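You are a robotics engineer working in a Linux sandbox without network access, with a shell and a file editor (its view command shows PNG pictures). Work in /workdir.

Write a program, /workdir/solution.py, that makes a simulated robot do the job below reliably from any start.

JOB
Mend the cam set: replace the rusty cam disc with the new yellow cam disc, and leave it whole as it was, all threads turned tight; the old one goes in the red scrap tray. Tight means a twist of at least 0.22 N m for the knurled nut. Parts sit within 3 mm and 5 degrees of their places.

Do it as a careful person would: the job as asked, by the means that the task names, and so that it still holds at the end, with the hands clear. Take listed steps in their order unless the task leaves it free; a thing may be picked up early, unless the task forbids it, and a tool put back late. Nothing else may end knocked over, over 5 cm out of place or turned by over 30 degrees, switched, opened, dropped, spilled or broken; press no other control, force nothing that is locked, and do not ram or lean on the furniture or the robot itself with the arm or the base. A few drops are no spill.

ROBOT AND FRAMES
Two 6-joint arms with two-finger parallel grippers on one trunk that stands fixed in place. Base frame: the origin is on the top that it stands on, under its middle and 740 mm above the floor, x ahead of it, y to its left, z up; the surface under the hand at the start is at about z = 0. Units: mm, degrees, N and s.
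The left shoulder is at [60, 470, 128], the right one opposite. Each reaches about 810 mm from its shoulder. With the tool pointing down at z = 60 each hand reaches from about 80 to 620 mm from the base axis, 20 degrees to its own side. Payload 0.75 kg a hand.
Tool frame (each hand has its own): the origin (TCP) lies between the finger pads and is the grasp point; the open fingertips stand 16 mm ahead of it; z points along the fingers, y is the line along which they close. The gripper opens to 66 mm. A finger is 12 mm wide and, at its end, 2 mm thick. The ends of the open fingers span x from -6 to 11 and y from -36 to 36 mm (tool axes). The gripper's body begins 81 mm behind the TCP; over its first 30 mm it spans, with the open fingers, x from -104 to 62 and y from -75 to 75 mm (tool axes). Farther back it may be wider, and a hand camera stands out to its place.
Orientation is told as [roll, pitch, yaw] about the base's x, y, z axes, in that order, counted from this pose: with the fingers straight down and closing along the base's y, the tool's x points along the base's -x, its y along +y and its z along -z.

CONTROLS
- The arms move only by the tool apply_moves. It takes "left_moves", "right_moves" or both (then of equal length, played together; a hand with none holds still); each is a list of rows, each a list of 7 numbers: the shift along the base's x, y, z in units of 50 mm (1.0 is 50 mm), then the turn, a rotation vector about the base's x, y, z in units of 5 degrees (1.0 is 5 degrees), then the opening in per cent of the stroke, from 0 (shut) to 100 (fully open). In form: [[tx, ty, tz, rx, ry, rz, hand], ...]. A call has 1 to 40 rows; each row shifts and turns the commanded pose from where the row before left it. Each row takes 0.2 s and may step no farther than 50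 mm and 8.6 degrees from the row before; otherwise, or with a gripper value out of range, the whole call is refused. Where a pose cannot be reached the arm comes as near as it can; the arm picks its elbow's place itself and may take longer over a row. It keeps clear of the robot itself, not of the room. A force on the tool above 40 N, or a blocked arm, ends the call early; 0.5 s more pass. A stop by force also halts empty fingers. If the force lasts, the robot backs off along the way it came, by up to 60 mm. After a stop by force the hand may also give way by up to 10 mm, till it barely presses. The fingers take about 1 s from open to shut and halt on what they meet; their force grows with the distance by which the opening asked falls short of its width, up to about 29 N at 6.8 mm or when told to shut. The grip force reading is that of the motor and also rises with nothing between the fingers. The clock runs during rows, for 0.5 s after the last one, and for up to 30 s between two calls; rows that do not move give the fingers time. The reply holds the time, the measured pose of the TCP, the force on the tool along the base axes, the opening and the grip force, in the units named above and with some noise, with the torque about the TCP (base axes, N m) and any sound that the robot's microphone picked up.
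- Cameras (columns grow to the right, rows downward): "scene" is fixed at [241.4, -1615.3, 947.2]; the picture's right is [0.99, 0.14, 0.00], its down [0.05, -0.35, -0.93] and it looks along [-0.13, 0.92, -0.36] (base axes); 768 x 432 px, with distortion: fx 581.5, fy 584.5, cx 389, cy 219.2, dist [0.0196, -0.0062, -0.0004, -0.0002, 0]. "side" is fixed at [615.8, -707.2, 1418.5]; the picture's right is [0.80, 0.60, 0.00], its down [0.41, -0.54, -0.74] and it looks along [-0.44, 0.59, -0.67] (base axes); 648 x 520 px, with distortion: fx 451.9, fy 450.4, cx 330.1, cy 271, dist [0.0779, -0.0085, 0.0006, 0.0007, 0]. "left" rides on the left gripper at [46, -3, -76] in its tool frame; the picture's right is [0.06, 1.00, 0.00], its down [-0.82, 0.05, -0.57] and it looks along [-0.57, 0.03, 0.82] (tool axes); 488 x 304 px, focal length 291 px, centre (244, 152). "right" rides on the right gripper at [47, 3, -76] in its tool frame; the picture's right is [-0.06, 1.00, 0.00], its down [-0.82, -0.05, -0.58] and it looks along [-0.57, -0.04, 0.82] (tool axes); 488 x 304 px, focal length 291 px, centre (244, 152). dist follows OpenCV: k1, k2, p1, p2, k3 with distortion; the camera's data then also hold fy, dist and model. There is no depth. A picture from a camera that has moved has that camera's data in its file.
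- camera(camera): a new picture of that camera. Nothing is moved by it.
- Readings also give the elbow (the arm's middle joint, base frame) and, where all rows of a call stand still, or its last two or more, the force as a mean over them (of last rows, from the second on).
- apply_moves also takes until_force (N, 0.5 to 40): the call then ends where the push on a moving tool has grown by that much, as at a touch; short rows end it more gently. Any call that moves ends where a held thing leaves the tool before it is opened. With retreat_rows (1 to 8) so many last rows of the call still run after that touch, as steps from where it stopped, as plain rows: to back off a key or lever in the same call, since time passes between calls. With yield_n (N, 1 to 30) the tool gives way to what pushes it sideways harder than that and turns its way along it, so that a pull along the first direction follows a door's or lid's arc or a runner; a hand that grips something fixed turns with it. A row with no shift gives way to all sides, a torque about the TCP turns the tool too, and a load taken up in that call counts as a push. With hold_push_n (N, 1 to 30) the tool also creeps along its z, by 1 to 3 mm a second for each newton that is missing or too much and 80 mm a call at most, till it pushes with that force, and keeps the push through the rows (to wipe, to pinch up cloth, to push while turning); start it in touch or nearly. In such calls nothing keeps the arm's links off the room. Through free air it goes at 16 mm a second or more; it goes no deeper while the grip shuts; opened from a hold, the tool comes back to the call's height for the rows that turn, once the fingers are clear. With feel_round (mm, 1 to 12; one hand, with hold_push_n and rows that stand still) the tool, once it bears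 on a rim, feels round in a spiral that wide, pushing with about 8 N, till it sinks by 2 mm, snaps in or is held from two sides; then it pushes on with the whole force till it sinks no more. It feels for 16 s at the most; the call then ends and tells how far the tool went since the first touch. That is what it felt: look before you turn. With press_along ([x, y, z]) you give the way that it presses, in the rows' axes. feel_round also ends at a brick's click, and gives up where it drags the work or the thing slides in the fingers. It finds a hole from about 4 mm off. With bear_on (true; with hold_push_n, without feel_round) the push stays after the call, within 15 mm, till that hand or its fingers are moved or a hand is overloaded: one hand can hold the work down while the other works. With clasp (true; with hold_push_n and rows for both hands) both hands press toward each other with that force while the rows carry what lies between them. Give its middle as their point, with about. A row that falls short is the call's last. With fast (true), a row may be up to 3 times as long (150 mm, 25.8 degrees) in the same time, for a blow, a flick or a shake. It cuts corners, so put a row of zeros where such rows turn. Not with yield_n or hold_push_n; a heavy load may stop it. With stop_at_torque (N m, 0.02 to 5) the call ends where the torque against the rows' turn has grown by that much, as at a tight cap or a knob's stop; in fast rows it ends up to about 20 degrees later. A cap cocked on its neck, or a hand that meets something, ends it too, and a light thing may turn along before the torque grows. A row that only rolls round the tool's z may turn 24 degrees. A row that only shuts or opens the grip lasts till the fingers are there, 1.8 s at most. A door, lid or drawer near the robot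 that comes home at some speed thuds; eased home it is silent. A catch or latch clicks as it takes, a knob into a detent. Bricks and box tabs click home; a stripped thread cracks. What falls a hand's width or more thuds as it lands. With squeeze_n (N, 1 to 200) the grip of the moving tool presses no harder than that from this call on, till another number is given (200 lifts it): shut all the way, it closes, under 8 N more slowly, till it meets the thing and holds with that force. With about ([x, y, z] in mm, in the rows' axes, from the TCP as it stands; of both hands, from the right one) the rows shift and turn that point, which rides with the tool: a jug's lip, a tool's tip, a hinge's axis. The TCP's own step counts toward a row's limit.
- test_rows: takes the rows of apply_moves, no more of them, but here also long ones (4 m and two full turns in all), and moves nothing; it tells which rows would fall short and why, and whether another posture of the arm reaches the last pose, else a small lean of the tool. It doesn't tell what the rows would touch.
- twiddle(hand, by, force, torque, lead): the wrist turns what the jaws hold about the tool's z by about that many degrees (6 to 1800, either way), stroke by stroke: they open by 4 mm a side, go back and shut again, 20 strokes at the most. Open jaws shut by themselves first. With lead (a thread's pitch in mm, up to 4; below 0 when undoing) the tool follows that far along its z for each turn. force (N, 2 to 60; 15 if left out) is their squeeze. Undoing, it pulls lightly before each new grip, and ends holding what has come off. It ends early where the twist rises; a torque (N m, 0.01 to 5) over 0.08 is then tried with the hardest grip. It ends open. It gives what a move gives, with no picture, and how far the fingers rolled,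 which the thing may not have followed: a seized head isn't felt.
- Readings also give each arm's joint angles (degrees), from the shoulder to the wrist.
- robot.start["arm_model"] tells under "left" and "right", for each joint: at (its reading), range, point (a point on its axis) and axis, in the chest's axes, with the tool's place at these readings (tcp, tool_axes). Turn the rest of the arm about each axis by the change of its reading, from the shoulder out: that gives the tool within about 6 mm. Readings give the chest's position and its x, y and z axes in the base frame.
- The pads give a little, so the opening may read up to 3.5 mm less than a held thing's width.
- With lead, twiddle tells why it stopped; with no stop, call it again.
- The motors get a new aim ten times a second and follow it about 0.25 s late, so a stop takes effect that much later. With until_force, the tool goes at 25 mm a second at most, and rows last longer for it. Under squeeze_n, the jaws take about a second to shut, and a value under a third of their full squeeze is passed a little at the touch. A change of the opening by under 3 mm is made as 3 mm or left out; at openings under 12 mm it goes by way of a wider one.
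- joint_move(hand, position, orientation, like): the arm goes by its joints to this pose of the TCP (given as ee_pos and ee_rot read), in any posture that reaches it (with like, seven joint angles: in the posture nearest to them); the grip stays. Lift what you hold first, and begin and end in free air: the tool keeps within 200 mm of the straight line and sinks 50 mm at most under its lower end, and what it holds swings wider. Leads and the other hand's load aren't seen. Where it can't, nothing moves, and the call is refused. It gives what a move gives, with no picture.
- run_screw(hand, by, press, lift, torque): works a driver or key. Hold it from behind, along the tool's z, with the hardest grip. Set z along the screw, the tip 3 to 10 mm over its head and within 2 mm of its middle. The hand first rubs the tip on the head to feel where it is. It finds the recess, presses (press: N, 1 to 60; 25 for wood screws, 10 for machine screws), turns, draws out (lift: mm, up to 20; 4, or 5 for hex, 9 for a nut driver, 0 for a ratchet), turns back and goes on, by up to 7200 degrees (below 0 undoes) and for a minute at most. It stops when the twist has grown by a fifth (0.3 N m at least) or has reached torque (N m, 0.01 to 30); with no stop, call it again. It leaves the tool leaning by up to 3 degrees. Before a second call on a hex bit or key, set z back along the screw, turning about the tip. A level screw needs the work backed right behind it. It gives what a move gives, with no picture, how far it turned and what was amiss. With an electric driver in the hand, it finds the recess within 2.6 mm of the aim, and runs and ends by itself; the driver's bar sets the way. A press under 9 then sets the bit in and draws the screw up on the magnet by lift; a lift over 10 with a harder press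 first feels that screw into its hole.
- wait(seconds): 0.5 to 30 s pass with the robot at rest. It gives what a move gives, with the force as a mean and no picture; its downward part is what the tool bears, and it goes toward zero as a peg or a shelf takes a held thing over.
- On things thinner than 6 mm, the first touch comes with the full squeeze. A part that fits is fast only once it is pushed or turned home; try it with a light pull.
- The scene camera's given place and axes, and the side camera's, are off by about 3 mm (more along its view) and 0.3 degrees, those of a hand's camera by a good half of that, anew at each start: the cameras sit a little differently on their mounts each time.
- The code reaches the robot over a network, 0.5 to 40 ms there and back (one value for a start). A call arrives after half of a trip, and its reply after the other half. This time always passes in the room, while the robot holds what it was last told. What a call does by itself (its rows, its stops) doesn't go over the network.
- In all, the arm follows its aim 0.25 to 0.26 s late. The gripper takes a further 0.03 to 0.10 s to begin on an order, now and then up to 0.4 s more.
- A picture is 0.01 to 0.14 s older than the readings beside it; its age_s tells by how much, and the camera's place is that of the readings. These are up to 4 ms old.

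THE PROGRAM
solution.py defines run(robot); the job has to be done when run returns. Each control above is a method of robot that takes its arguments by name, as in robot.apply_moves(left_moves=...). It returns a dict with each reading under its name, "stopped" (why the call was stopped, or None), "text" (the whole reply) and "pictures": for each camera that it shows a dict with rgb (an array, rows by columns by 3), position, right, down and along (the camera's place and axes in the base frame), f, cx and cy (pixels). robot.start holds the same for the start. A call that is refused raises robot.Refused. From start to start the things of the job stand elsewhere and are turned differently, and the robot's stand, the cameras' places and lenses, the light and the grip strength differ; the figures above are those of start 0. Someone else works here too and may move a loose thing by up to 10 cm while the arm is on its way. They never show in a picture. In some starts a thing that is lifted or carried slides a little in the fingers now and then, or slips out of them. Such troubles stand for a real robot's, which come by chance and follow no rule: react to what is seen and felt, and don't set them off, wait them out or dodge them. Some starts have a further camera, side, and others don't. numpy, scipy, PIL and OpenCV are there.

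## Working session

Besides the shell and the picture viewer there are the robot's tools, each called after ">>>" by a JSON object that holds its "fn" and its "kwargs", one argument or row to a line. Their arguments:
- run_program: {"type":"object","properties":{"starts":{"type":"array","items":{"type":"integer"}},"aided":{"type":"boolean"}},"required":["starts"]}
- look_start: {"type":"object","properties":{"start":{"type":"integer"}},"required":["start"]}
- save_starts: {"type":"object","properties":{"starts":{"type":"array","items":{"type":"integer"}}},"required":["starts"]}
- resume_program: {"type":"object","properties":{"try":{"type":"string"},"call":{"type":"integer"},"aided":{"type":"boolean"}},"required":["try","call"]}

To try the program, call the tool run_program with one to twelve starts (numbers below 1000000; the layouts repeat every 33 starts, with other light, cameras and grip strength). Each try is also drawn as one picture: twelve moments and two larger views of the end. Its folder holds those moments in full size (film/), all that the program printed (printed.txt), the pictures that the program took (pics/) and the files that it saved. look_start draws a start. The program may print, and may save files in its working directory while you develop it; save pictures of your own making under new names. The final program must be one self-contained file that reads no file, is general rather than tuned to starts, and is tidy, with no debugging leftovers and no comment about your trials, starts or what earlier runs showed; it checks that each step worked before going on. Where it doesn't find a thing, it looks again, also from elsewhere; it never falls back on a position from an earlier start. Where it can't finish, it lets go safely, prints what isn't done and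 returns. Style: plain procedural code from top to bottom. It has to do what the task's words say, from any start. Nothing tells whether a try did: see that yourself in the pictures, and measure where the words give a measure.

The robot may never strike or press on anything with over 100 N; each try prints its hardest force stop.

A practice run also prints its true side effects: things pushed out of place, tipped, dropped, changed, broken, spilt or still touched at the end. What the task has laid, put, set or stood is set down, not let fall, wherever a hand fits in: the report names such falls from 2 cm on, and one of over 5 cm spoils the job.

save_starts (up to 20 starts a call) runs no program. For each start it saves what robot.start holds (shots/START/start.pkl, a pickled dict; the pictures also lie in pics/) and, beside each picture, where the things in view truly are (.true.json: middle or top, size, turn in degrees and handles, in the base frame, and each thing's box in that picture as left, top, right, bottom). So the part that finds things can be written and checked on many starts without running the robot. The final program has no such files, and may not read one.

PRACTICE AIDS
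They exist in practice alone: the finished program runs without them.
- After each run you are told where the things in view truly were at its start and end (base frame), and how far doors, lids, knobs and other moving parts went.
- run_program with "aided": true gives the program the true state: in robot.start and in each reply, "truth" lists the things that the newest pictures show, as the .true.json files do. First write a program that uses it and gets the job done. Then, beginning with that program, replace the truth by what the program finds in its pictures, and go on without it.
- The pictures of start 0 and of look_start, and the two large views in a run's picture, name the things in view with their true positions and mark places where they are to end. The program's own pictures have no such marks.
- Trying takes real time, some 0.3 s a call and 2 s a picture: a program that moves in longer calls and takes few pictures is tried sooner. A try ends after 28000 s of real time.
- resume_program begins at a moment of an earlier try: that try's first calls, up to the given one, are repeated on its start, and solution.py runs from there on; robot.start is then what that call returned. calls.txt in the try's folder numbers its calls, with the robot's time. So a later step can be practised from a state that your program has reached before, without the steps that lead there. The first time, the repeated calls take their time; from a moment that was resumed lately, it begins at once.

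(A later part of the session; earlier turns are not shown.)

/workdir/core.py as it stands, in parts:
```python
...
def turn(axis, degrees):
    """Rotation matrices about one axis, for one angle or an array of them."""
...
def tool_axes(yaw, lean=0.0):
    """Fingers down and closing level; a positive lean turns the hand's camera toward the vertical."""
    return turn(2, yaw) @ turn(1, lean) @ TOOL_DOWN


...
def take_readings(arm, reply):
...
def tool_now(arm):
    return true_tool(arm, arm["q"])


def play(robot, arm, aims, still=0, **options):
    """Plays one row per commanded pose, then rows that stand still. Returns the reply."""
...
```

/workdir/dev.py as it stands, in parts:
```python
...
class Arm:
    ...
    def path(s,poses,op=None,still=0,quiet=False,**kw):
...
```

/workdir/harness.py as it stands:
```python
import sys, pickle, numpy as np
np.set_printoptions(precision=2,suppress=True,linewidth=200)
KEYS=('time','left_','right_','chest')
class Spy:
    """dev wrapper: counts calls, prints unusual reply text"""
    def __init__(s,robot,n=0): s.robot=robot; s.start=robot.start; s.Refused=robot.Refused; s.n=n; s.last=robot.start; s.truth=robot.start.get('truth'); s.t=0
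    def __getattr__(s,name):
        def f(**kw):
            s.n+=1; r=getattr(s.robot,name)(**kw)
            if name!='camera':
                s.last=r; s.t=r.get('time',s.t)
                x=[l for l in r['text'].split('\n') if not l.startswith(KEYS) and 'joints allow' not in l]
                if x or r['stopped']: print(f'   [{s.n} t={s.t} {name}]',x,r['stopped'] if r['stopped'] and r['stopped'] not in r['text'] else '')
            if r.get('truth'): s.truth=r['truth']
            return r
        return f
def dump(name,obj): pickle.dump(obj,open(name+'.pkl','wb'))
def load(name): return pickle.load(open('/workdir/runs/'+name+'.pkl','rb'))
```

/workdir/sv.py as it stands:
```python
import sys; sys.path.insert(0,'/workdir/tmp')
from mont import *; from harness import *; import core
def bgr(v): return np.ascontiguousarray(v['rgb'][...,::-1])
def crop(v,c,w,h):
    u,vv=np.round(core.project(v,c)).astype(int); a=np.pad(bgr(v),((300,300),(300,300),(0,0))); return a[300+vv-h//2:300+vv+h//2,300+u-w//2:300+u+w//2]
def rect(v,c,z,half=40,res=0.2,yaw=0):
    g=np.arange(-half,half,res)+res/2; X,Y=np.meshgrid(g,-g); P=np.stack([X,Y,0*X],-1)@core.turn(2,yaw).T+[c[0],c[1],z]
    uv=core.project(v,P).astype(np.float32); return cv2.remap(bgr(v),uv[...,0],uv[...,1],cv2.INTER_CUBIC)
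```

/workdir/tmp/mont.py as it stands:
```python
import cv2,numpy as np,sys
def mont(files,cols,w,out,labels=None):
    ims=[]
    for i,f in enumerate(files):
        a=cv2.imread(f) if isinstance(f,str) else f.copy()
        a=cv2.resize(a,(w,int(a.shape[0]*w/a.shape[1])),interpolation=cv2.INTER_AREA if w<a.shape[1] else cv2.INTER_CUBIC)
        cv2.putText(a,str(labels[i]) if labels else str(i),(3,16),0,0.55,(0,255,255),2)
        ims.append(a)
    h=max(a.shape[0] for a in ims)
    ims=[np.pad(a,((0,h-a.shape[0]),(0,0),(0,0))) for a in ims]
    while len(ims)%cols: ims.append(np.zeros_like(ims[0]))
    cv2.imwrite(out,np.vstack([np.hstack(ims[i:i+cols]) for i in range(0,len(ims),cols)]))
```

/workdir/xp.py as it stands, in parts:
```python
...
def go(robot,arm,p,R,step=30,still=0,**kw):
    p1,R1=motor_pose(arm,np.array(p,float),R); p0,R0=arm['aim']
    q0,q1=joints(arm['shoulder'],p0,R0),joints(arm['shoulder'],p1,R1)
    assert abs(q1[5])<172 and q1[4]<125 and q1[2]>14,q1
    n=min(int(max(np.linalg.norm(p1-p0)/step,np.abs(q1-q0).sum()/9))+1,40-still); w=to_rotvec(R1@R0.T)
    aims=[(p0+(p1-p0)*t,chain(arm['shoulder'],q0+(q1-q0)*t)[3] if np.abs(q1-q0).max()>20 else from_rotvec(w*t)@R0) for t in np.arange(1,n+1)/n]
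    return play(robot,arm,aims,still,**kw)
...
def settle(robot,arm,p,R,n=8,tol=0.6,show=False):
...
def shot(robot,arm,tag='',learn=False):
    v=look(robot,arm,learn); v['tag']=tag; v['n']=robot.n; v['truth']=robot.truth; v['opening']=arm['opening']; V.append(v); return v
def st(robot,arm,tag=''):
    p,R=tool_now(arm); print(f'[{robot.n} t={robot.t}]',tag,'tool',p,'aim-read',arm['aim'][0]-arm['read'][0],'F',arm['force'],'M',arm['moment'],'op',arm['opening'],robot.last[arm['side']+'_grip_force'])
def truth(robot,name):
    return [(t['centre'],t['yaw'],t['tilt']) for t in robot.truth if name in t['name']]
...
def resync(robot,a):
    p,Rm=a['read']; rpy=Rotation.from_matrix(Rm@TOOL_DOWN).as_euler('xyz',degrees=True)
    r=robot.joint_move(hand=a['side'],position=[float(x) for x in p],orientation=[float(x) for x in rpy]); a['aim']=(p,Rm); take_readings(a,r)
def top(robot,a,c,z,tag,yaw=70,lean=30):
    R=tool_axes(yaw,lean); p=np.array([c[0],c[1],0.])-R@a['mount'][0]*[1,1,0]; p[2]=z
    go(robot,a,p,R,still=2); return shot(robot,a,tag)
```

View /workdir/tmp/m.png

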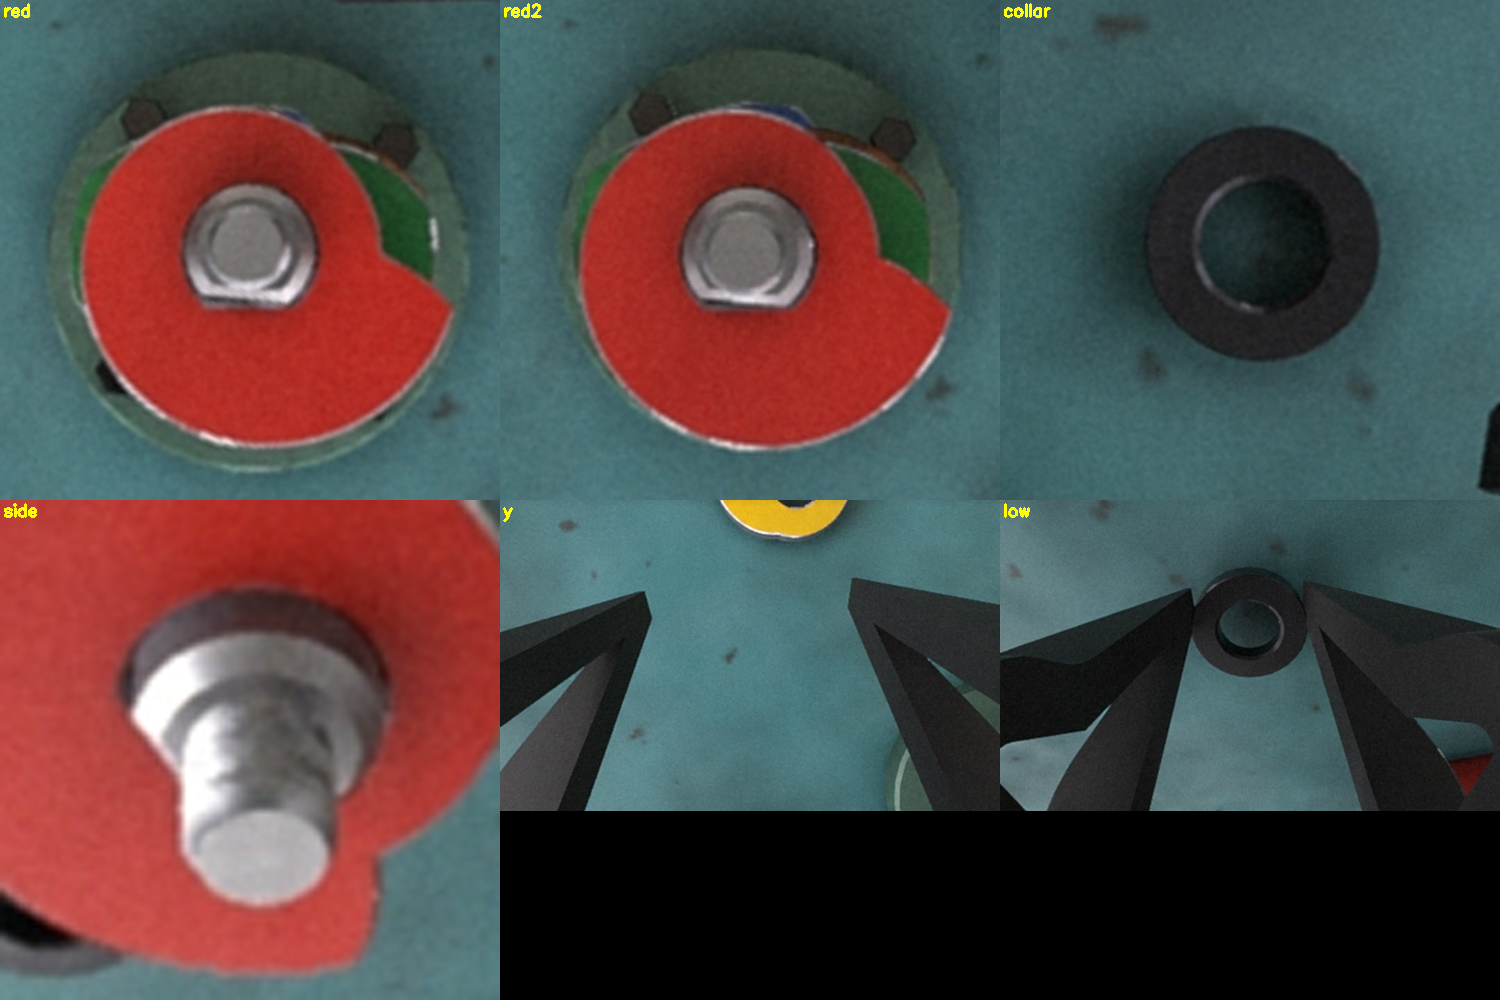

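```bash
cd /workdir
cat >> xp.py <<'EOF'
def pick(robot,a,name,c,zbot,yaw,zfree=132,up=2.0):
    R=tool_axes(yaw); c=np.array([c[0],c[1],0.]); z=zbot+up+16
    a['grip']=100; go(robot,a,c+[0,0,150],R); go(robot,a,c+[0,0,max(z+25,40) if zbot<5 else 135],R); resync(robot,a); 
    settle(robot,a,c+[0,0,max(z+25,40) if zbot<5 else 135],R,n=3,tol=1); shot(robot,a,name+' hover')
    go(robot,a,c+[0,0,z+12],R,step=10); settle(robot,a,c+[0,0,z+12],R,n=3,tol=1); e=settle(robot,a,c+[0,0,z],R,n=4,tol=0.8); print(name,'at grasp',e); shot(robot,a,name+' around')
    a['grip']=0; play(robot,a,[],still=1); st(robot,a,'shut'); z=tool_now(a)[0][2]
    zz=z
    while zbot>5 and zz<zfree:
        zz+=20; go(robot,a,c+[0,0,zz],R,step=5); st(robot,a,'lift')
    go(robot,a,c+[0,0,150],R); shot(robot,a,name+' held'); print(truth(robot,name))
    return z-zbot
def park(robot,a,name,P,yaw,zl):
    R=tool_axes(yaw); P=np.array([P[0],P[1],0.]); go(robot,a,P+[0,0,150],R); shot(robot,a,name+' held2')
    go(robot,a,P+[0,0,zl+12],R); resync(robot,a); settle(robot,a,P+[0,0,zl+8],R,n=3,tol=1); shot(robot,a,name+' low')
    p,Rm=a['aim']; play(robot,a,[(p-[0,0,4*k],Rm) for k in range(1,6)],until_force=4); st(robot,a,'down'); a['aim']=a['read']
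    a['grip']=100; play(robot,a,[],still=1); go(robot,a,P+[0,0,60],R,still=1); shot(robot,a,name+' above'); print(truth(robot,name))
    top(robot,a,P,45,name+' top',yaw); go(robot,a,P+[0,0,160],R)
EOF
cat > solution.py <<'EOF'
import sys,time; sys.path.insert(0,'/workdir')
from xp import *
def run(robot):
    a,n=load('011_start0/state'); robot=Spy(robot,n); take_readings(a,robot.start); resync(robot,a)
    S=np.array([102.4,-115.6,0]); T=turn(2,85)
    Y=np.array([142,-287,0.]); go(robot,a,Y+[0,0,160],tool_axes(70)); top(robot,a,Y,45,'yellow top'); go(robot,a,Y+[0,0,160],tool_axes(70))
    for name,off,zb,P in (('red',(0,-3.3,0),84,(275,-45)),('spacer1',(0,0,0),74,(300,-130)),('green',(0,0,0),66,(240,-205)),('spacer2',(0,0,0),56,(315,-215)),('rusty',(3,0,0),48,(235,-300))):
        zl=pick(robot,a,name,S+T@off,zb,85); park(robot,a,name,P,85,zl)
        go(robot,a,S+[0,0,160],tool_axes(85)); top(robot,a,S,140,'stack after '+name,85); go(robot,a,S+[0,0,160],tool_axes(85))
    R=tool_axes(60,-25); go(robot,a,S+[0,0,160],R); go(robot,a,S+[0,0,80]-R[:,2]*65,R,still=2); shot(robot,a,'stack side'); go(robot,a,S+[0,0,160],tool_axes(70))
    dump('state',(a,robot.n)); dump('views',V)
EOF
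```

```text
(no output)
```

>>> {"fn": "resume_program", "kwargs": {
  "try": "011_start0",
  "call": 304,
  "aided": true
}}

```text
start 0: the program ran to its end; ended at 601 s after 206 calls; force stops 0; side effects: none; picture: runs/012_start0/film.png
truly, at the start (base frame, mm): blue cam disc middle [89.0, -119.0, 34.0], turned 85.0 degrees; yellow cam disc middle [171.0, -232.0, 4.0], turned -44.0 degrees; green cam disc middle [95.0, -114.0, 70.0], turned 85.0 degrees; red cam disc middle [99.0, -112.0, 88.0], turned 85.0 degrees; thrust collar middle [95.0, -114.0, 96.0], turned 85.0 degrees; knurled nut middle [95.0, -114.0, 107.0], turned 85.0 degrees; rusty cam disc middle [95.0, -108.0, 52.0], turned 85.0 degrees; scrap top [110.0, 155.0, 4.0], turned 85.0 degrees
truly, at the end (base frame, mm): blue cam disc middle [89.0, -119.0, 34.0], turned 85.0 degrees; cam spacer middle [95.0, -114.0, 43.0], turned 85.0 degrees; yellow cam disc middle [136.0, -285.0, 4.0], turned -48.0 degrees; cam spacer middle [309.0, -208.0, 5.0], turned 85.0 degrees; green cam disc middle [232.0, -203.0, 4.0], turned 85.0 degrees; cam spacer middle [295.0, -124.0, 5.0], turned 86.0 degrees; red cam disc middle [269.0, -39.0, 4.0], turned 90.0 degrees; thrust collar middle [185.0, -35.0, 4.0], turned 90.0 degrees; knurled nut middle [224.0, -118.0, 7.0], turned -159.0 degrees; rusty cam disc middle [229.0, -292.0, 4.0], turned 84.0 degrees; scrap top [110.0, 155.0, 4.0], turned 85.0 degrees; red scrap tray middle [110.0, 155.0, 15.0], turned 85.0 degrees; leaflet middle [-234.0, -114.0, 133.0], turned 93.0 degrees
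0.07  129.23] aim-read [ 0.49  4.32 13.88] F [ 1.1  0.6 -4.2] M [ 0.05 -0.03 -0.01] op 43.1 29.2
[([94.0, -119.0, 123.0], 85.0, 2)]
   [417 t=496.1 apply_moves] ["stopped in row 5 (right hand): the force on the tool changed by as much as was asked; the commanded pose now lies on the row's line, as far along as the tool got"] 
[417 t=496.1] down tool [ 239.44 -205.5    17.38] aim-read [0. 0. 0.] F [0.4 1.  0.4] M [ 0.12 -0.12 -0.01] op 43.1 29.0
[([232.0, -203.0, 4.0], 85.0, 0)]
spacer2 at grasp [-0.81 -1.87 -1.88 -0.4   0.08  0.03]
[444 t=522.7] shut tool [ 101.48 -117.76   72.13] aim-read [-1.87  3.78  5.73] F [ 0.5 -0.8  2. ] M [ 0.01  0.09 -0.01] op 30.8 29.0
[445 t=523.8] lift tool [ 102.34 -117.79   80.14] aim-read [ 0.06  2.08 11.9 ] F [ 0.5  6.  -4.8] M [ 0.15 -0.08 -0.01] op 30.8 29.1
[446 t=525.3] lift tool [ 102.3  -117.65   97.76] aim-read [ 0.12  1.9  14.24] F [ 0.6  4.4 -5.2] M [ 0.13 -0.04  0.04] op 30.8 29.0
[447 t=526.8] lift tool [ 102.14 -120.76  119.07] aim-read [ 0.3   5.02 12.86] F [ 0.7 -0.9 -3.3] M [0.07 0.01 0.01] op 30.8 29.3
[]
   [458 t=536.2 apply_moves] ["stopped in row 5 (right hand): the force on the tool changed by as much as was asked; the commanded pose now lies on the row's line, as far along as the tool got"] 
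[458 t=536.2] down tool [ 315.62 -213.3    15.99] aim-read [0. 0. 0.] F [-0.7 -1.2  1.2] M [ 0.04 -0.04 -0.04] op 30.8 28.5
[]
rusty at grasp [ 0.23 -0.64 -2.57 -0.4   0.1  -0.24]
[481 t=561.0] shut tool [ 102.57 -113.23   63.43] aim-read [-2.8   1.72  8.22] F [ 2.   2.9 -0.5] M [ 0.02 -0.04 -0.08] op 48.2 29.2
[482 t=562.1] lift tool [ 102.72 -113.57   71.38] aim-read [-0.06  0.84 12.  ] F [ 1.1  9.1 -8. ] M [ 0.23 -0.05  0.06] op 48.2 29.1
[483 t=563.6] lift tool [ 102.89 -113.51   89.87] aim-read [-0.21  0.76 13.44] F [ 0.4  5.4 -6.2] M [ 0.16 -0.05  0.02] op 48.2 29.3
[484 t=565.1] lift tool [ 102.93 -113.44  110.01] aim-read [-0.24  0.68 13.27] F [ 1.1  5.  -5.4] M [ 0.14 -0.04  0.02] op 48.2 28.9
[485 t=566.6] lift tool [ 102.55 -116.08  128.73] aim-read [ 0.15  3.3  14.49] F [ 0.   1.2 -4.8] M [ 0.08 -0.01  0.01] op 48.2 28.8
[([95.0, -111.0, 123.0], 85.0, 1)]
   [496 t=576.9 apply_moves] ["stopped in row 4 (right hand): the force on the tool changed by as much as was asked; the commanded pose now lies on the row's line, as far along as the tool got"] 
[496 t=576.9] down tool [ 235.35 -299.15   15.43] aim-read [0. 0. 0.] F [ 0.2  0.8 -0.2] M [ 0.08 -0.2   0.05] op 48.0 29.1
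[([229.0, -292.0, 4.0], 84.0, 0)]
```

```bash
cd /workdir && cut -c1-150 runs/012_start0/printed.txt | head -24; cat > tmp/v.py <<'EOF'
import sys; sys.path.insert(0,'/workdir')
from sv import *
V={v['tag']:v for v in load('012_start0/views')}
print(list(V))
tags=['red around','red held','spacer1 around','spacer1 held','green held','rusty around','rusty held','stack side','stack after rusty']
mont([bgr(V[t]) for t in tags],3,488,'tmp/m.png',tags)
S=(102.4,-115.6)
ims=[rect(V['yellow top'],(142,-287),8,45,0.2,0),rect(V['red top'],(275,-45),8,45,0.2,90),rect(V['spacer1 top'],(300,-130),10,45,0.2,90),rect(V['green top'],(240,-205),8,45,0.2,85),rect(V['rusty top'],(235,-300),8,45,0.2,85),rect(V['stack after rusty'],S,38,45,0.2,85)]
mont(ims,3,450,'tmp/m2.png',['y','red','sp','green','rusty','stack'])
EOF
python3 tmp/v.py
```

```text
red at grasp [-0.28  0.05  0.63  0.09  0.05  0.02]
[326 t=404.1] shut tool [ 106.73 -116.06  102.12] aim-read [-1.28  1.36  2.92] F [ 0.7 -0.7  1.9] M [ 0.03 -0.07  0.06] op 53.5 28.3
[327 t=405.5] lift tool [ 106.67 -116.4   110.09] aim-read [-0.95  0.37 11.93] F [ 1.1  4.4 -8. ] M [ 0.16 -0.05 -0.01] op 53.5 29.2
[328 t=407.1] lift tool [ 106.2  -120.86  126.46] aim-read [-0.47  4.79 15.45] F [-0.2 -0.1 -4.4] M [ 0.09  0.03 -0.03] op 53.5 29.2
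[([99.0, -117.0, 121.0], 89.0, 2), ([110.0, 155.0, 15.0], 85.0, 0)]
   [339 t=416.9 apply_moves] ["stopped in row 5 (right hand): the force on the tool changed by as much as was asked; the commanded pose now lies on th
[339 t=416.9] down tool [277.68 -44.97  18.17] aim-read [0. 0. 0.] F [-1.  -2.  -0.4] M [ 0.03 -0.06  0.01] op 53.5 28.5
[([269.0, -39.0, 4.0], 90.0, 0), ([110.0, 155.0, 15.0], 85.0, 0)]
spacer1 at grasp [-0.45 -0.19  0.42  0.12  0.18 -0.24]
[365 t=444.3] shut tool [ 101.86 -115.8    92.2 ] aim-read [-0.59  0.96  2.52] F [ 0.9 -1.7  2.4] M [ 0.04 -0.06  0.07] op 30.8 29.0
[366 t=445.7] lift tool [ 102.6  -115.63  100.5 ] aim-read [-0.18 -0.1  11.61] F [ 0.4  6.6 -4.8] M [0.24 0.06 0.03] op 30.8 29.1
[367 t=447.2] lift tool [ 102.45 -118.77  119.57] aim-read [-0.    3.02 12.44] F [-1.2 -0.4 -3.5] M [ 0.03  0.01 -0.02] op 30.8 29.2
[]
   [378 t=456.4 apply_moves] ["stopped in row 5 (right hand): the force on the tool changed by as much as was asked; the commanded pose now lies on th
[378 t=456.4] down tool [ 302.15 -127.32   17.89] aim-read [0. 0. 0.] F [0.3 0.7 2.3] M [ 0.03 -0.03 -0.03] op 30.8 29.1
[]
green at grasp [-0.49  0.35 -0.56 -0.02 -0.09  0.1 ]
[405 t=484.2] shut tool [ 102.01 -116.05   83.34] aim-read [-0.4   2.09  3.3 ] F [0.2 2.4 5.5] M [-0.1  -0.08  0.04] op 43.1 28.9
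[406 t=485.5] lift tool [ 102.38 -116.49   92.1 ] aim-read [ 0.03  0.78 11.13] F [ 1.3  6.2 -5.9] M [ 0.22 -0.04  0.04] op 43.1 29.1
[407 t=487.1] lift tool [ 102.32 -116.22  110.53] aim-read [ 0.1   0.5  12.66] F [ 0.8  7.1 -6.4] M [ 0.18 -0.05  0.04] op 43.1 29.0
[408 t=488.6] lift tool [ 101.94 -120.07  129.23] aim-read [ 0.49  4.32 13.88] F [ 1.1  0.6 -4.2] M [ 0.05 -0.03 -0.01] op 43.1 29.2
[([94.0, -119.0, 123.0], 85.0, 2)]
   [417 t=496.1 apply_moves] ["stopped in row 5 (right hand): the force on the tool changed by as much as was asked; the commanded pose now lies on th
[417 t=496.1] down tool [ 239.44 -205.5    17.38] aim-read [0. 0. 0.] F [0.4 1.  0.4] M [ 0.12 -0.12 -0.01] op 43.1 29.0
['yellow top', 'red hover', 'red around', 'red held', 'red held2', 'red low', 'red above', 'red top', 'stack after red', 'spacer1 hover', 'spacer1 around', 'spacer1 held', 'spacer1 held2', 'spacer1 low', 'spacer1 above', 'spacer1 top', 'stack after spacer1', 'green hover', 'green around', 'green held', 'green held2', 'green low', 'green above', 'green top', 'stack after green', 'spacer2 hover', 'spacer2 around', 'spacer2 held', 'spacer2 held2', 'spacer2 low', 'spacer2 above', 'spacer2 top', 'stack after spacer2', 'rusty hover', 'rusty around', 'rusty held', 'rusty held2', 'rusty low', 'rusty above', 'rusty top', 'stack after rusty', 'stack side']
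```

View /workdir/tmp/m.png

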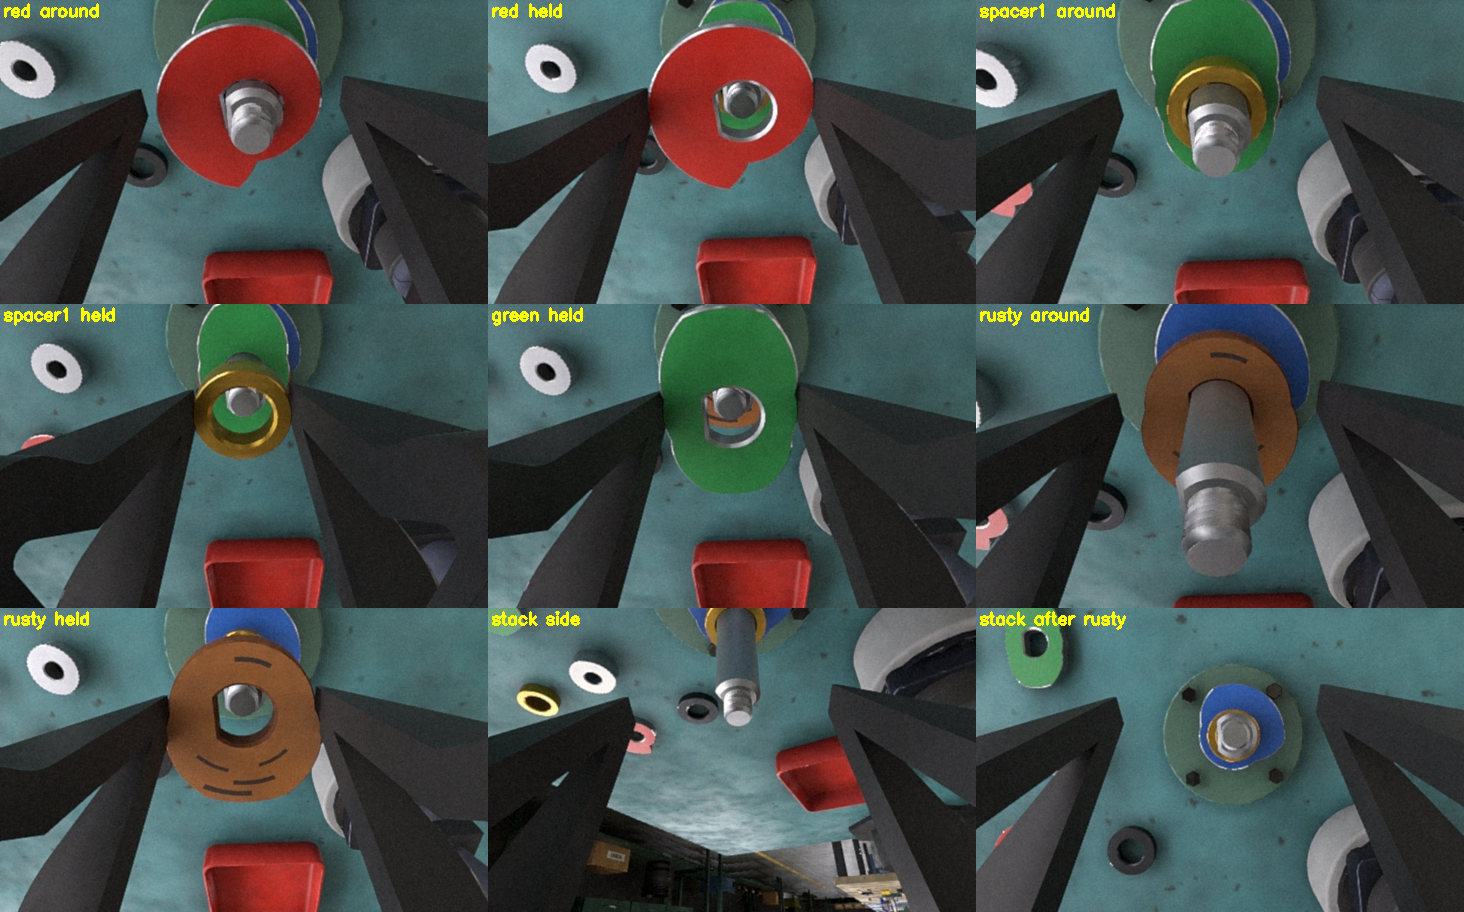

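View /workdir/tmp/m2.png

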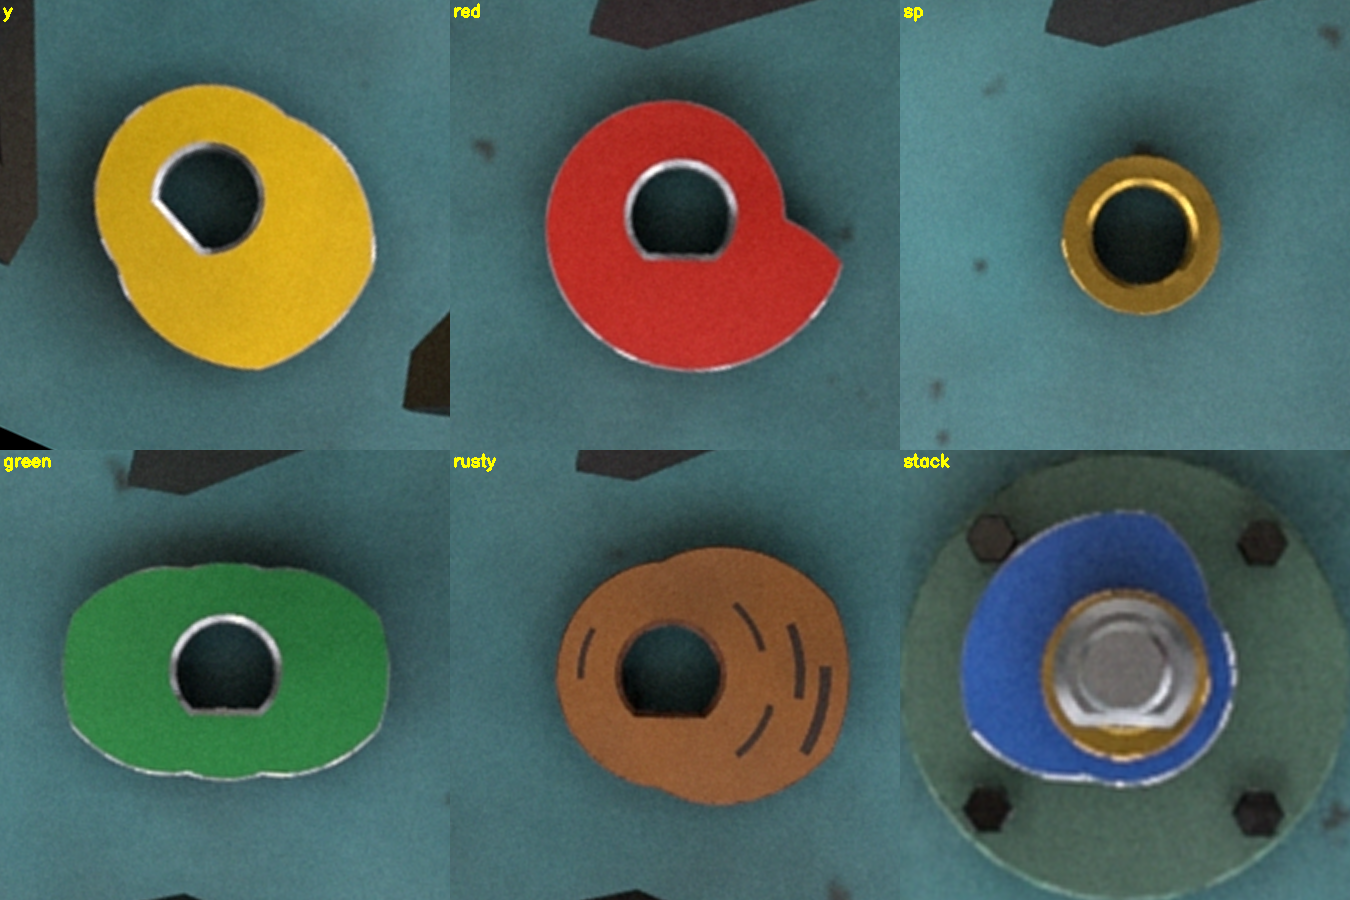

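```bash
cd /workdir
cat > tmp/lay.py <<'EOF'
import json,glob,numpy as np,pickle
def layout(s):
    T={}
    for f in sorted(glob.glob(f'/workdir/shots/{s}/pics/*.true.json')):
        for t in json.load(open(f))['things']: T.setdefault(t['name'],t)
    return T
if __name__=='__main__':
  for s in range(33):
    T=layout(s); g=lambda n:np.array(T[n].get('centre',T[n].get('top'))[:2]) if n in T else np.array([np.nan]*2)
    S=g('knurled nut'); S=S if S[0]==S[0] else g('thrust collar'); yaw=[T[k]['yaw'] for k in T if k in('red cam disc','green cam disc','blue cam disc','scrap')]
    d=lambda p:' '.join('%4.0f'%np.hypot(*(p-[60,y])) for y in (470,-470))
    print('%2d S'%s,S,'yaw',yaw[:1],'|',d(S),'| tray',g('scrap'),d(g('scrap')),'| Y',g('yellow cam disc'),d(g('yellow cam disc')),'| L',g('leaflet'),T.get('leaflet',{}).get('yaw'))
EOF
python3 tmp/lay.py
```

```text
 0 S [  95. -114.] yaw [85.0] |  585  358 | tray [110. 155.]  319  627 | Y [ 171. -232.]  711  263 | L [nan nan] None
 1 S [ 150. -115.] yaw [91.0] |  592  366 | tray [136. 155.]  324  630 | Y [ 153. -249.]  725  240 | L [nan nan] None
 2 S [117. -66.] yaw [97.0] |  539  408 | tray [ 75. 201.]  269  671 | Y [  31. -139.]  610  332 | L [nan nan] None
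 3 S [  99. -117.] yaw [91.0] |  588  355 | tray [ 86. 153.]  318  624 | Y [  93. -221.]  692  251 | L [nan nan] None
 4 S [ 107. -125.] yaw [92.0] |  597  348 | tray [ 89. 144.]  327  615 | Y [ 112. -281.]  753  196 | L [nan nan] None
 5 S [122. -50.] yaw [89.0] |  524  425 | tray [116. 220.]  256  692 | Y [ 160. -192.]  670  295 | L [nan nan] None
 6 S [105. -99.] yaw [84.0] |  571  374 | tray [124. 170.]  307  643 | Y [ 125. -220.]  693  258 | L [nan nan] None
 7 S [  97. -108.] yaw [86.0] |  579  364 | tray [105. 162.]  311  634 | Y [   9. -267.]  739  209 | L [nan nan] None
 8 S [ 191. -165.] yaw [-45.0] |  648  332 | tray [ 388. -351.]  884  349 | Y [265. -26.]  537  489 | L [nan nan] None
 9 S [  67. -112.] yaw [86.0] |  582  358 | tray [ 75. 158.]  312  628 | Y [   2. -267.]  739  211 | L [nan nan] None
10 S [ 99. -81.] yaw [94.0] |  552  391 | tray [ 72. 188.]  282  658 | Y [195.   5.]  484  494 | L [nan nan] None
11 S [104. -99.] yaw [92.0] |  571  374 | tray [ 85. 171.]  300  641 | Y [ 193. -252.]  734  255 | L [nan nan] None
12 S [348. -65.] yaw [136.0] |  608  497 | tray [146. 114.]  366  590 | Y [461. -14.]  629  607 | L [ 223. -229.] 136.0
13 S [144.   3.] yaw [52.0] |  474  480 | tray [303. 222.]  347  733 | Y [ 206. -116.]  604  383 | L [nan nan] None
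14 S [108. -34.] yaw [93.0] |  506  439 | tray [ 83. 235.]  236  705 | Y [  14. -116.]  588  357 | L [nan nan] None
15 S [ 112. -121.] yaw [84.0] |  593  353 | tray [133. 149.]  329  623 | Y [  16. -172.]  644  301 | L [nan nan] None
16 S [ 90. -71.] yaw [85.0] |  542  400 | tray [103. 199.]  274  670 | Y [ 166. -253.]  731  242 | L [nan nan] None
17 S [108. -81.] yaw [94.0] |  553  392 | tray [ 81. 188.]  283  658 | Y [ 143. -257.]  732  229 | L [nan nan] None
18 S [ 103. -100.] yaw [88.0] |  572  372 | tray [103. 171.]  302  642 | Y [ 198. -267.]  750  245 | L [nan nan] None
19 S [145.   0.] yaw [50.0] |  478  478 | tray [312. 213.]  360  728 | Y [ 196. -217.]  700  287 | L [nan nan] None
20 S [297.  -9.] yaw [49.0] |  534  518 | tray [466. 202.]  486  785 | Y [184. -89.]  573  401 | L [175. 229.] 46.0
21 S [138. -13.] yaw [43.0] |  489  464 | tray [328. 179.]  396  702 | Y [  52. -100.]  570  370 | L [nan nan] None
22 S [131. -71.] yaw [85.0] |  546  405 | tray [146. 199.]  284  675 | Y [ 128. -179.]  653  299 | L [nan nan] None
23 S [ 189. -161.] yaw [-49.0] |  644  335 | tray [ 373. -359.]  886  332 | Y [144. -53.]  530  425 | L [407. -56.] -42.0
24 S [132. -14.] yaw [38.0] |  489  462 | tray [338. 160.]  416  689 | Y [ 157. -150.]  628  334 | L [nan nan] None
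25 S [346.  84.] yaw [46.0] |  480  623 | tray [528. 283.]  504  887 | Y [322. -38.]  572  505 | L [179. 228.] 40.0
26 S [ 347. -109.] yaw [137.0] |  646  461 | tray [142.  67.]  411  543 | Y [459. -50.]  655  579 | L [ 217. -281.] 145.0
27 S [320.  73.] yaw [-94.0] |  475  602 | tray [ 310. -197.]  712  370 | Y [470.  64.]  577  673 | L [684.  49.] -94.0
28 S [336. -50.] yaw [136.0] |  589  503 | tray [133. 129.]  349  603 | Y [ 397. -146.]  702  467 | L [ 245. -337.] 151.0
29 S [284. -53.] yaw [139.0] |  569  473 | tray [ 73. 115.]  355  585 | Y [346.  98.]  469  636 | L [ 163. -277.] 154.0
30 S [316. -55.] yaw [136.0] |  584  488 | tray [116. 126.]  349  599 | Y [432. -87.]  670  534 | L [ 163. -237.] 137.0
31 S [121. -17.] yaw [88.0] |  491  457 | tray [121. 253.]  225  726 | Y [ 120. -222.]  695  255 | L [nan nan] None
32 S [121. -97.] yaw [88.0] |  570  378 | tray [120. 173.]  303  646 | Y [   0. -233.]  706  244 | L [nan nan] None
```

```bash
cd /workdir && cat > tmp/prof.py <<'EOF'
import sys; sys.path.insert(0,'/workdir')
from sv import *
from scipy.optimize import least_squares
V={v['tag']:v for v in load('012_start0/views')}; V.update({v['tag']:v for v in load('011_start0/views') if v['tag']=='collar top'})
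def contour(v,c,z,hue):
    res=0.1; im=rect(v,c,z,45,res,0).astype(float); b,g,r=cv2.split(im); s=b+g+r+1
    f={'y':(r+g-2*b)/s,'r':(2*r-g-b)/s,'g':(g-b)/s,'o':(r-b)/s}[hue]*s
    th=0.5*np.percentile(f[f>0.3*np.percentile(f,97)],50)
    m=(f>th).astype(np.uint8); cs,h=cv2.findContours(m,cv2.RETR_CCOMP,cv2.CHAIN_APPROX_NONE); cs=sorted(cs,key=cv2.contourArea)[::-1]
    mm=lambda k:(k[:,0]+0.5)*res*[1,-1]+[-45+c[0],45+c[1]]
    return mm(cs[0]),mm(cs[1])
for tag,c,z,h,y0 in (('yellow top',(142,-287),8,'y',-48),('red top',(275,-45),8,'r',90),('green top',(240,-205),8,'g',85),('rusty top',(235,-300),8,'o',84),('spacer1 top',(300,-130),10,'y',0)):
    o,i=contour(V[tag],c,z,h)
    def f(x):
        p=(i-x[:2])@core.turn(2,x[2])[:2,:2]; return np.maximum(np.hypot(*p.T)-x[3],-p[:,1]-x[4])
    x=least_squares(f,[*i.mean(0),y0,11.5,9 if 'spacer' not in tag else 20],loss='soft_l1',f_scale=0.2).x; print(tag,x,np.std(f(x)))
    p=(o-x[:2])@core.turn(2,x[2])[:2,:2]; th=np.degrees(np.arctan2(p[:,1],p[:,0]))%360; r=np.hypot(*p.T); k=np.argsort(th)
    print(np.round(np.interp(np.arange(0,360,5 if 'spacer' not in tag else 45),th[k],r[k],period=360),1).tolist())
EOF
python3 tmp/prof.py
```

```text
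yellow top [ 138.52 -281.65  -48.33   11.44    9.03] 0.0727949210420187
[35.4, 35.5, 35.5, 35.5, 35.6, 35.5, 34.4, 33.6, 32.8, 31.8, 30.8, 29.8, 28.8, 28.0, 27.0, 26.0, 25.2, 24.3, 23.3, 22.5, 22.4, 22.5, 22.4, 22.4, 22.3, 22.4, 22.4, 22.3, 22.4, 22.4, 22.4, 22.3, 22.3, 22.3, 22.3, 22.1, 22.1, 22.2, 22.3, 22.2, 22.3, 22.3, 22.3, 22.3, 22.2, 22.1, 22.3, 22.3, 22.1, 22.2, 22.1, 22.0, 22.1, 22.3, 23.0, 23.8, 24.8, 26.0, 27.0, 28.0, 28.9, 29.8, 30.7, 31.7, 32.6, 33.6, 34.6, 35.5, 35.6, 35.5, 35.6, 35.6]
red top [273.01 -43.8   89.14  11.37   9.06] 0.06095830767142159
[20.5, 20.4, 20.4, 20.4, 20.4, 20.3, 20.3, 20.2, 20.3, 20.4, 20.6, 20.9, 21.1, 21.3, 21.5, 21.7, 22.0, 22.2, 22.4, 22.6, 22.8, 23.1, 23.3, 23.5, 23.7, 24.0, 24.1, 24.4, 24.7, 24.9, 25.1, 25.4, 25.6, 25.7, 26.0, 26.3, 26.6, 26.8, 27.0, 27.2, 27.4, 27.7, 27.9, 28.1, 28.3, 28.6, 28.7, 29.0, 29.3, 29.5, 29.6, 29.9, 30.2, 30.4, 30.5, 30.9, 31.0, 31.2, 31.4, 31.7, 32.0, 32.1, 32.3, 32.6, 32.8, 32.9, 33.2, 33.4, 33.3, 32.5, 28.2, 23.6]
green top [ 239.04 -204.77   84.38   11.45    9.07] 0.08253764755166483
[32.3, 32.3, 32.3, 32.3, 32.2, 31.1, 30.0, 28.7, 27.7, 26.6, 25.5, 24.2, 23.2, 22.0, 21.2, 21.1, 21.3, 21.3, 21.2, 21.3, 21.3, 21.2, 21.4, 22.3, 23.3, 24.3, 25.5, 26.6, 27.7, 28.9, 29.9, 31.2, 32.2, 32.4, 32.4, 32.3, 32.3, 32.3, 32.4, 32.5, 32.3, 31.3, 30.3, 29.1, 28.0, 27.0, 25.8, 24.6, 23.5, 22.5, 21.5, 21.5, 21.5, 21.4, 21.5, 21.6, 21.5, 21.6, 21.5, 22.4, 23.6, 24.6, 25.7, 26.9, 27.9, 29.0, 30.0, 31.2, 32.3, 32.3, 32.4, 32.3]
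rusty top [ 234.96 -300.91   83.95   10.47    8.2 ] 0.0913469279065584
[35.6, 35.5, 35.4, 35.5, 35.6, 35.5, 34.7, 33.8, 32.9, 32.0, 31.1, 30.2, 29.2, 28.3, 27.4, 26.5, 25.5, 24.6, 23.6, 22.7, 22.8, 22.7, 22.7, 22.7, 22.7, 22.6, 22.7, 22.6, 22.7, 22.6, 22.7, 22.6, 22.6, 22.5, 22.5, 22.6, 22.6, 22.6, 22.6, 22.4, 22.5, 22.6, 22.7, 22.5, 22.5, 22.5, 22.4, 22.5, 22.5, 22.5, 22.5, 22.5, 22.5, 22.6, 23.4, 24.2, 25.3, 26.1, 27.1, 28.0, 28.8, 29.8, 30.7, 31.6, 32.6, 33.6, 34.5, 35.4, 35.5, 35.4, 35.5, 35.5]
spacer1 top [ 302.34 -126.85   -2.11    9.84   20.  ] 0.15775297487301645
[15.4, 15.6, 15.8, 16.1, 16.3, 15.8, 15.4, 15.5]
```

```bash
cd /workdir
cat > tmp/v.py <<'EOF'
import sys,os; sys.path.insert(0,'/workdir')
from sv import *
fs=[];ls=[]
for s in (12,26,28,20,25,27):
    for c in ('side','scene'):
        f=f'shots/{s}/pics/000_{c}.png'
        if os.path.exists(f): fs.append(f); ls.append(f'{s} {c}')
mont(fs[:9],3,560,'tmp/m.png',ls[:9]); print(ls)
EOF
python3 tmp/v.py
```

```text
['12 side', '12 scene', '26 side', '26 scene', '28 side', '28 scene', '20 side', '20 scene', '25 side', '25 scene', '27 side', '27 scene']
```

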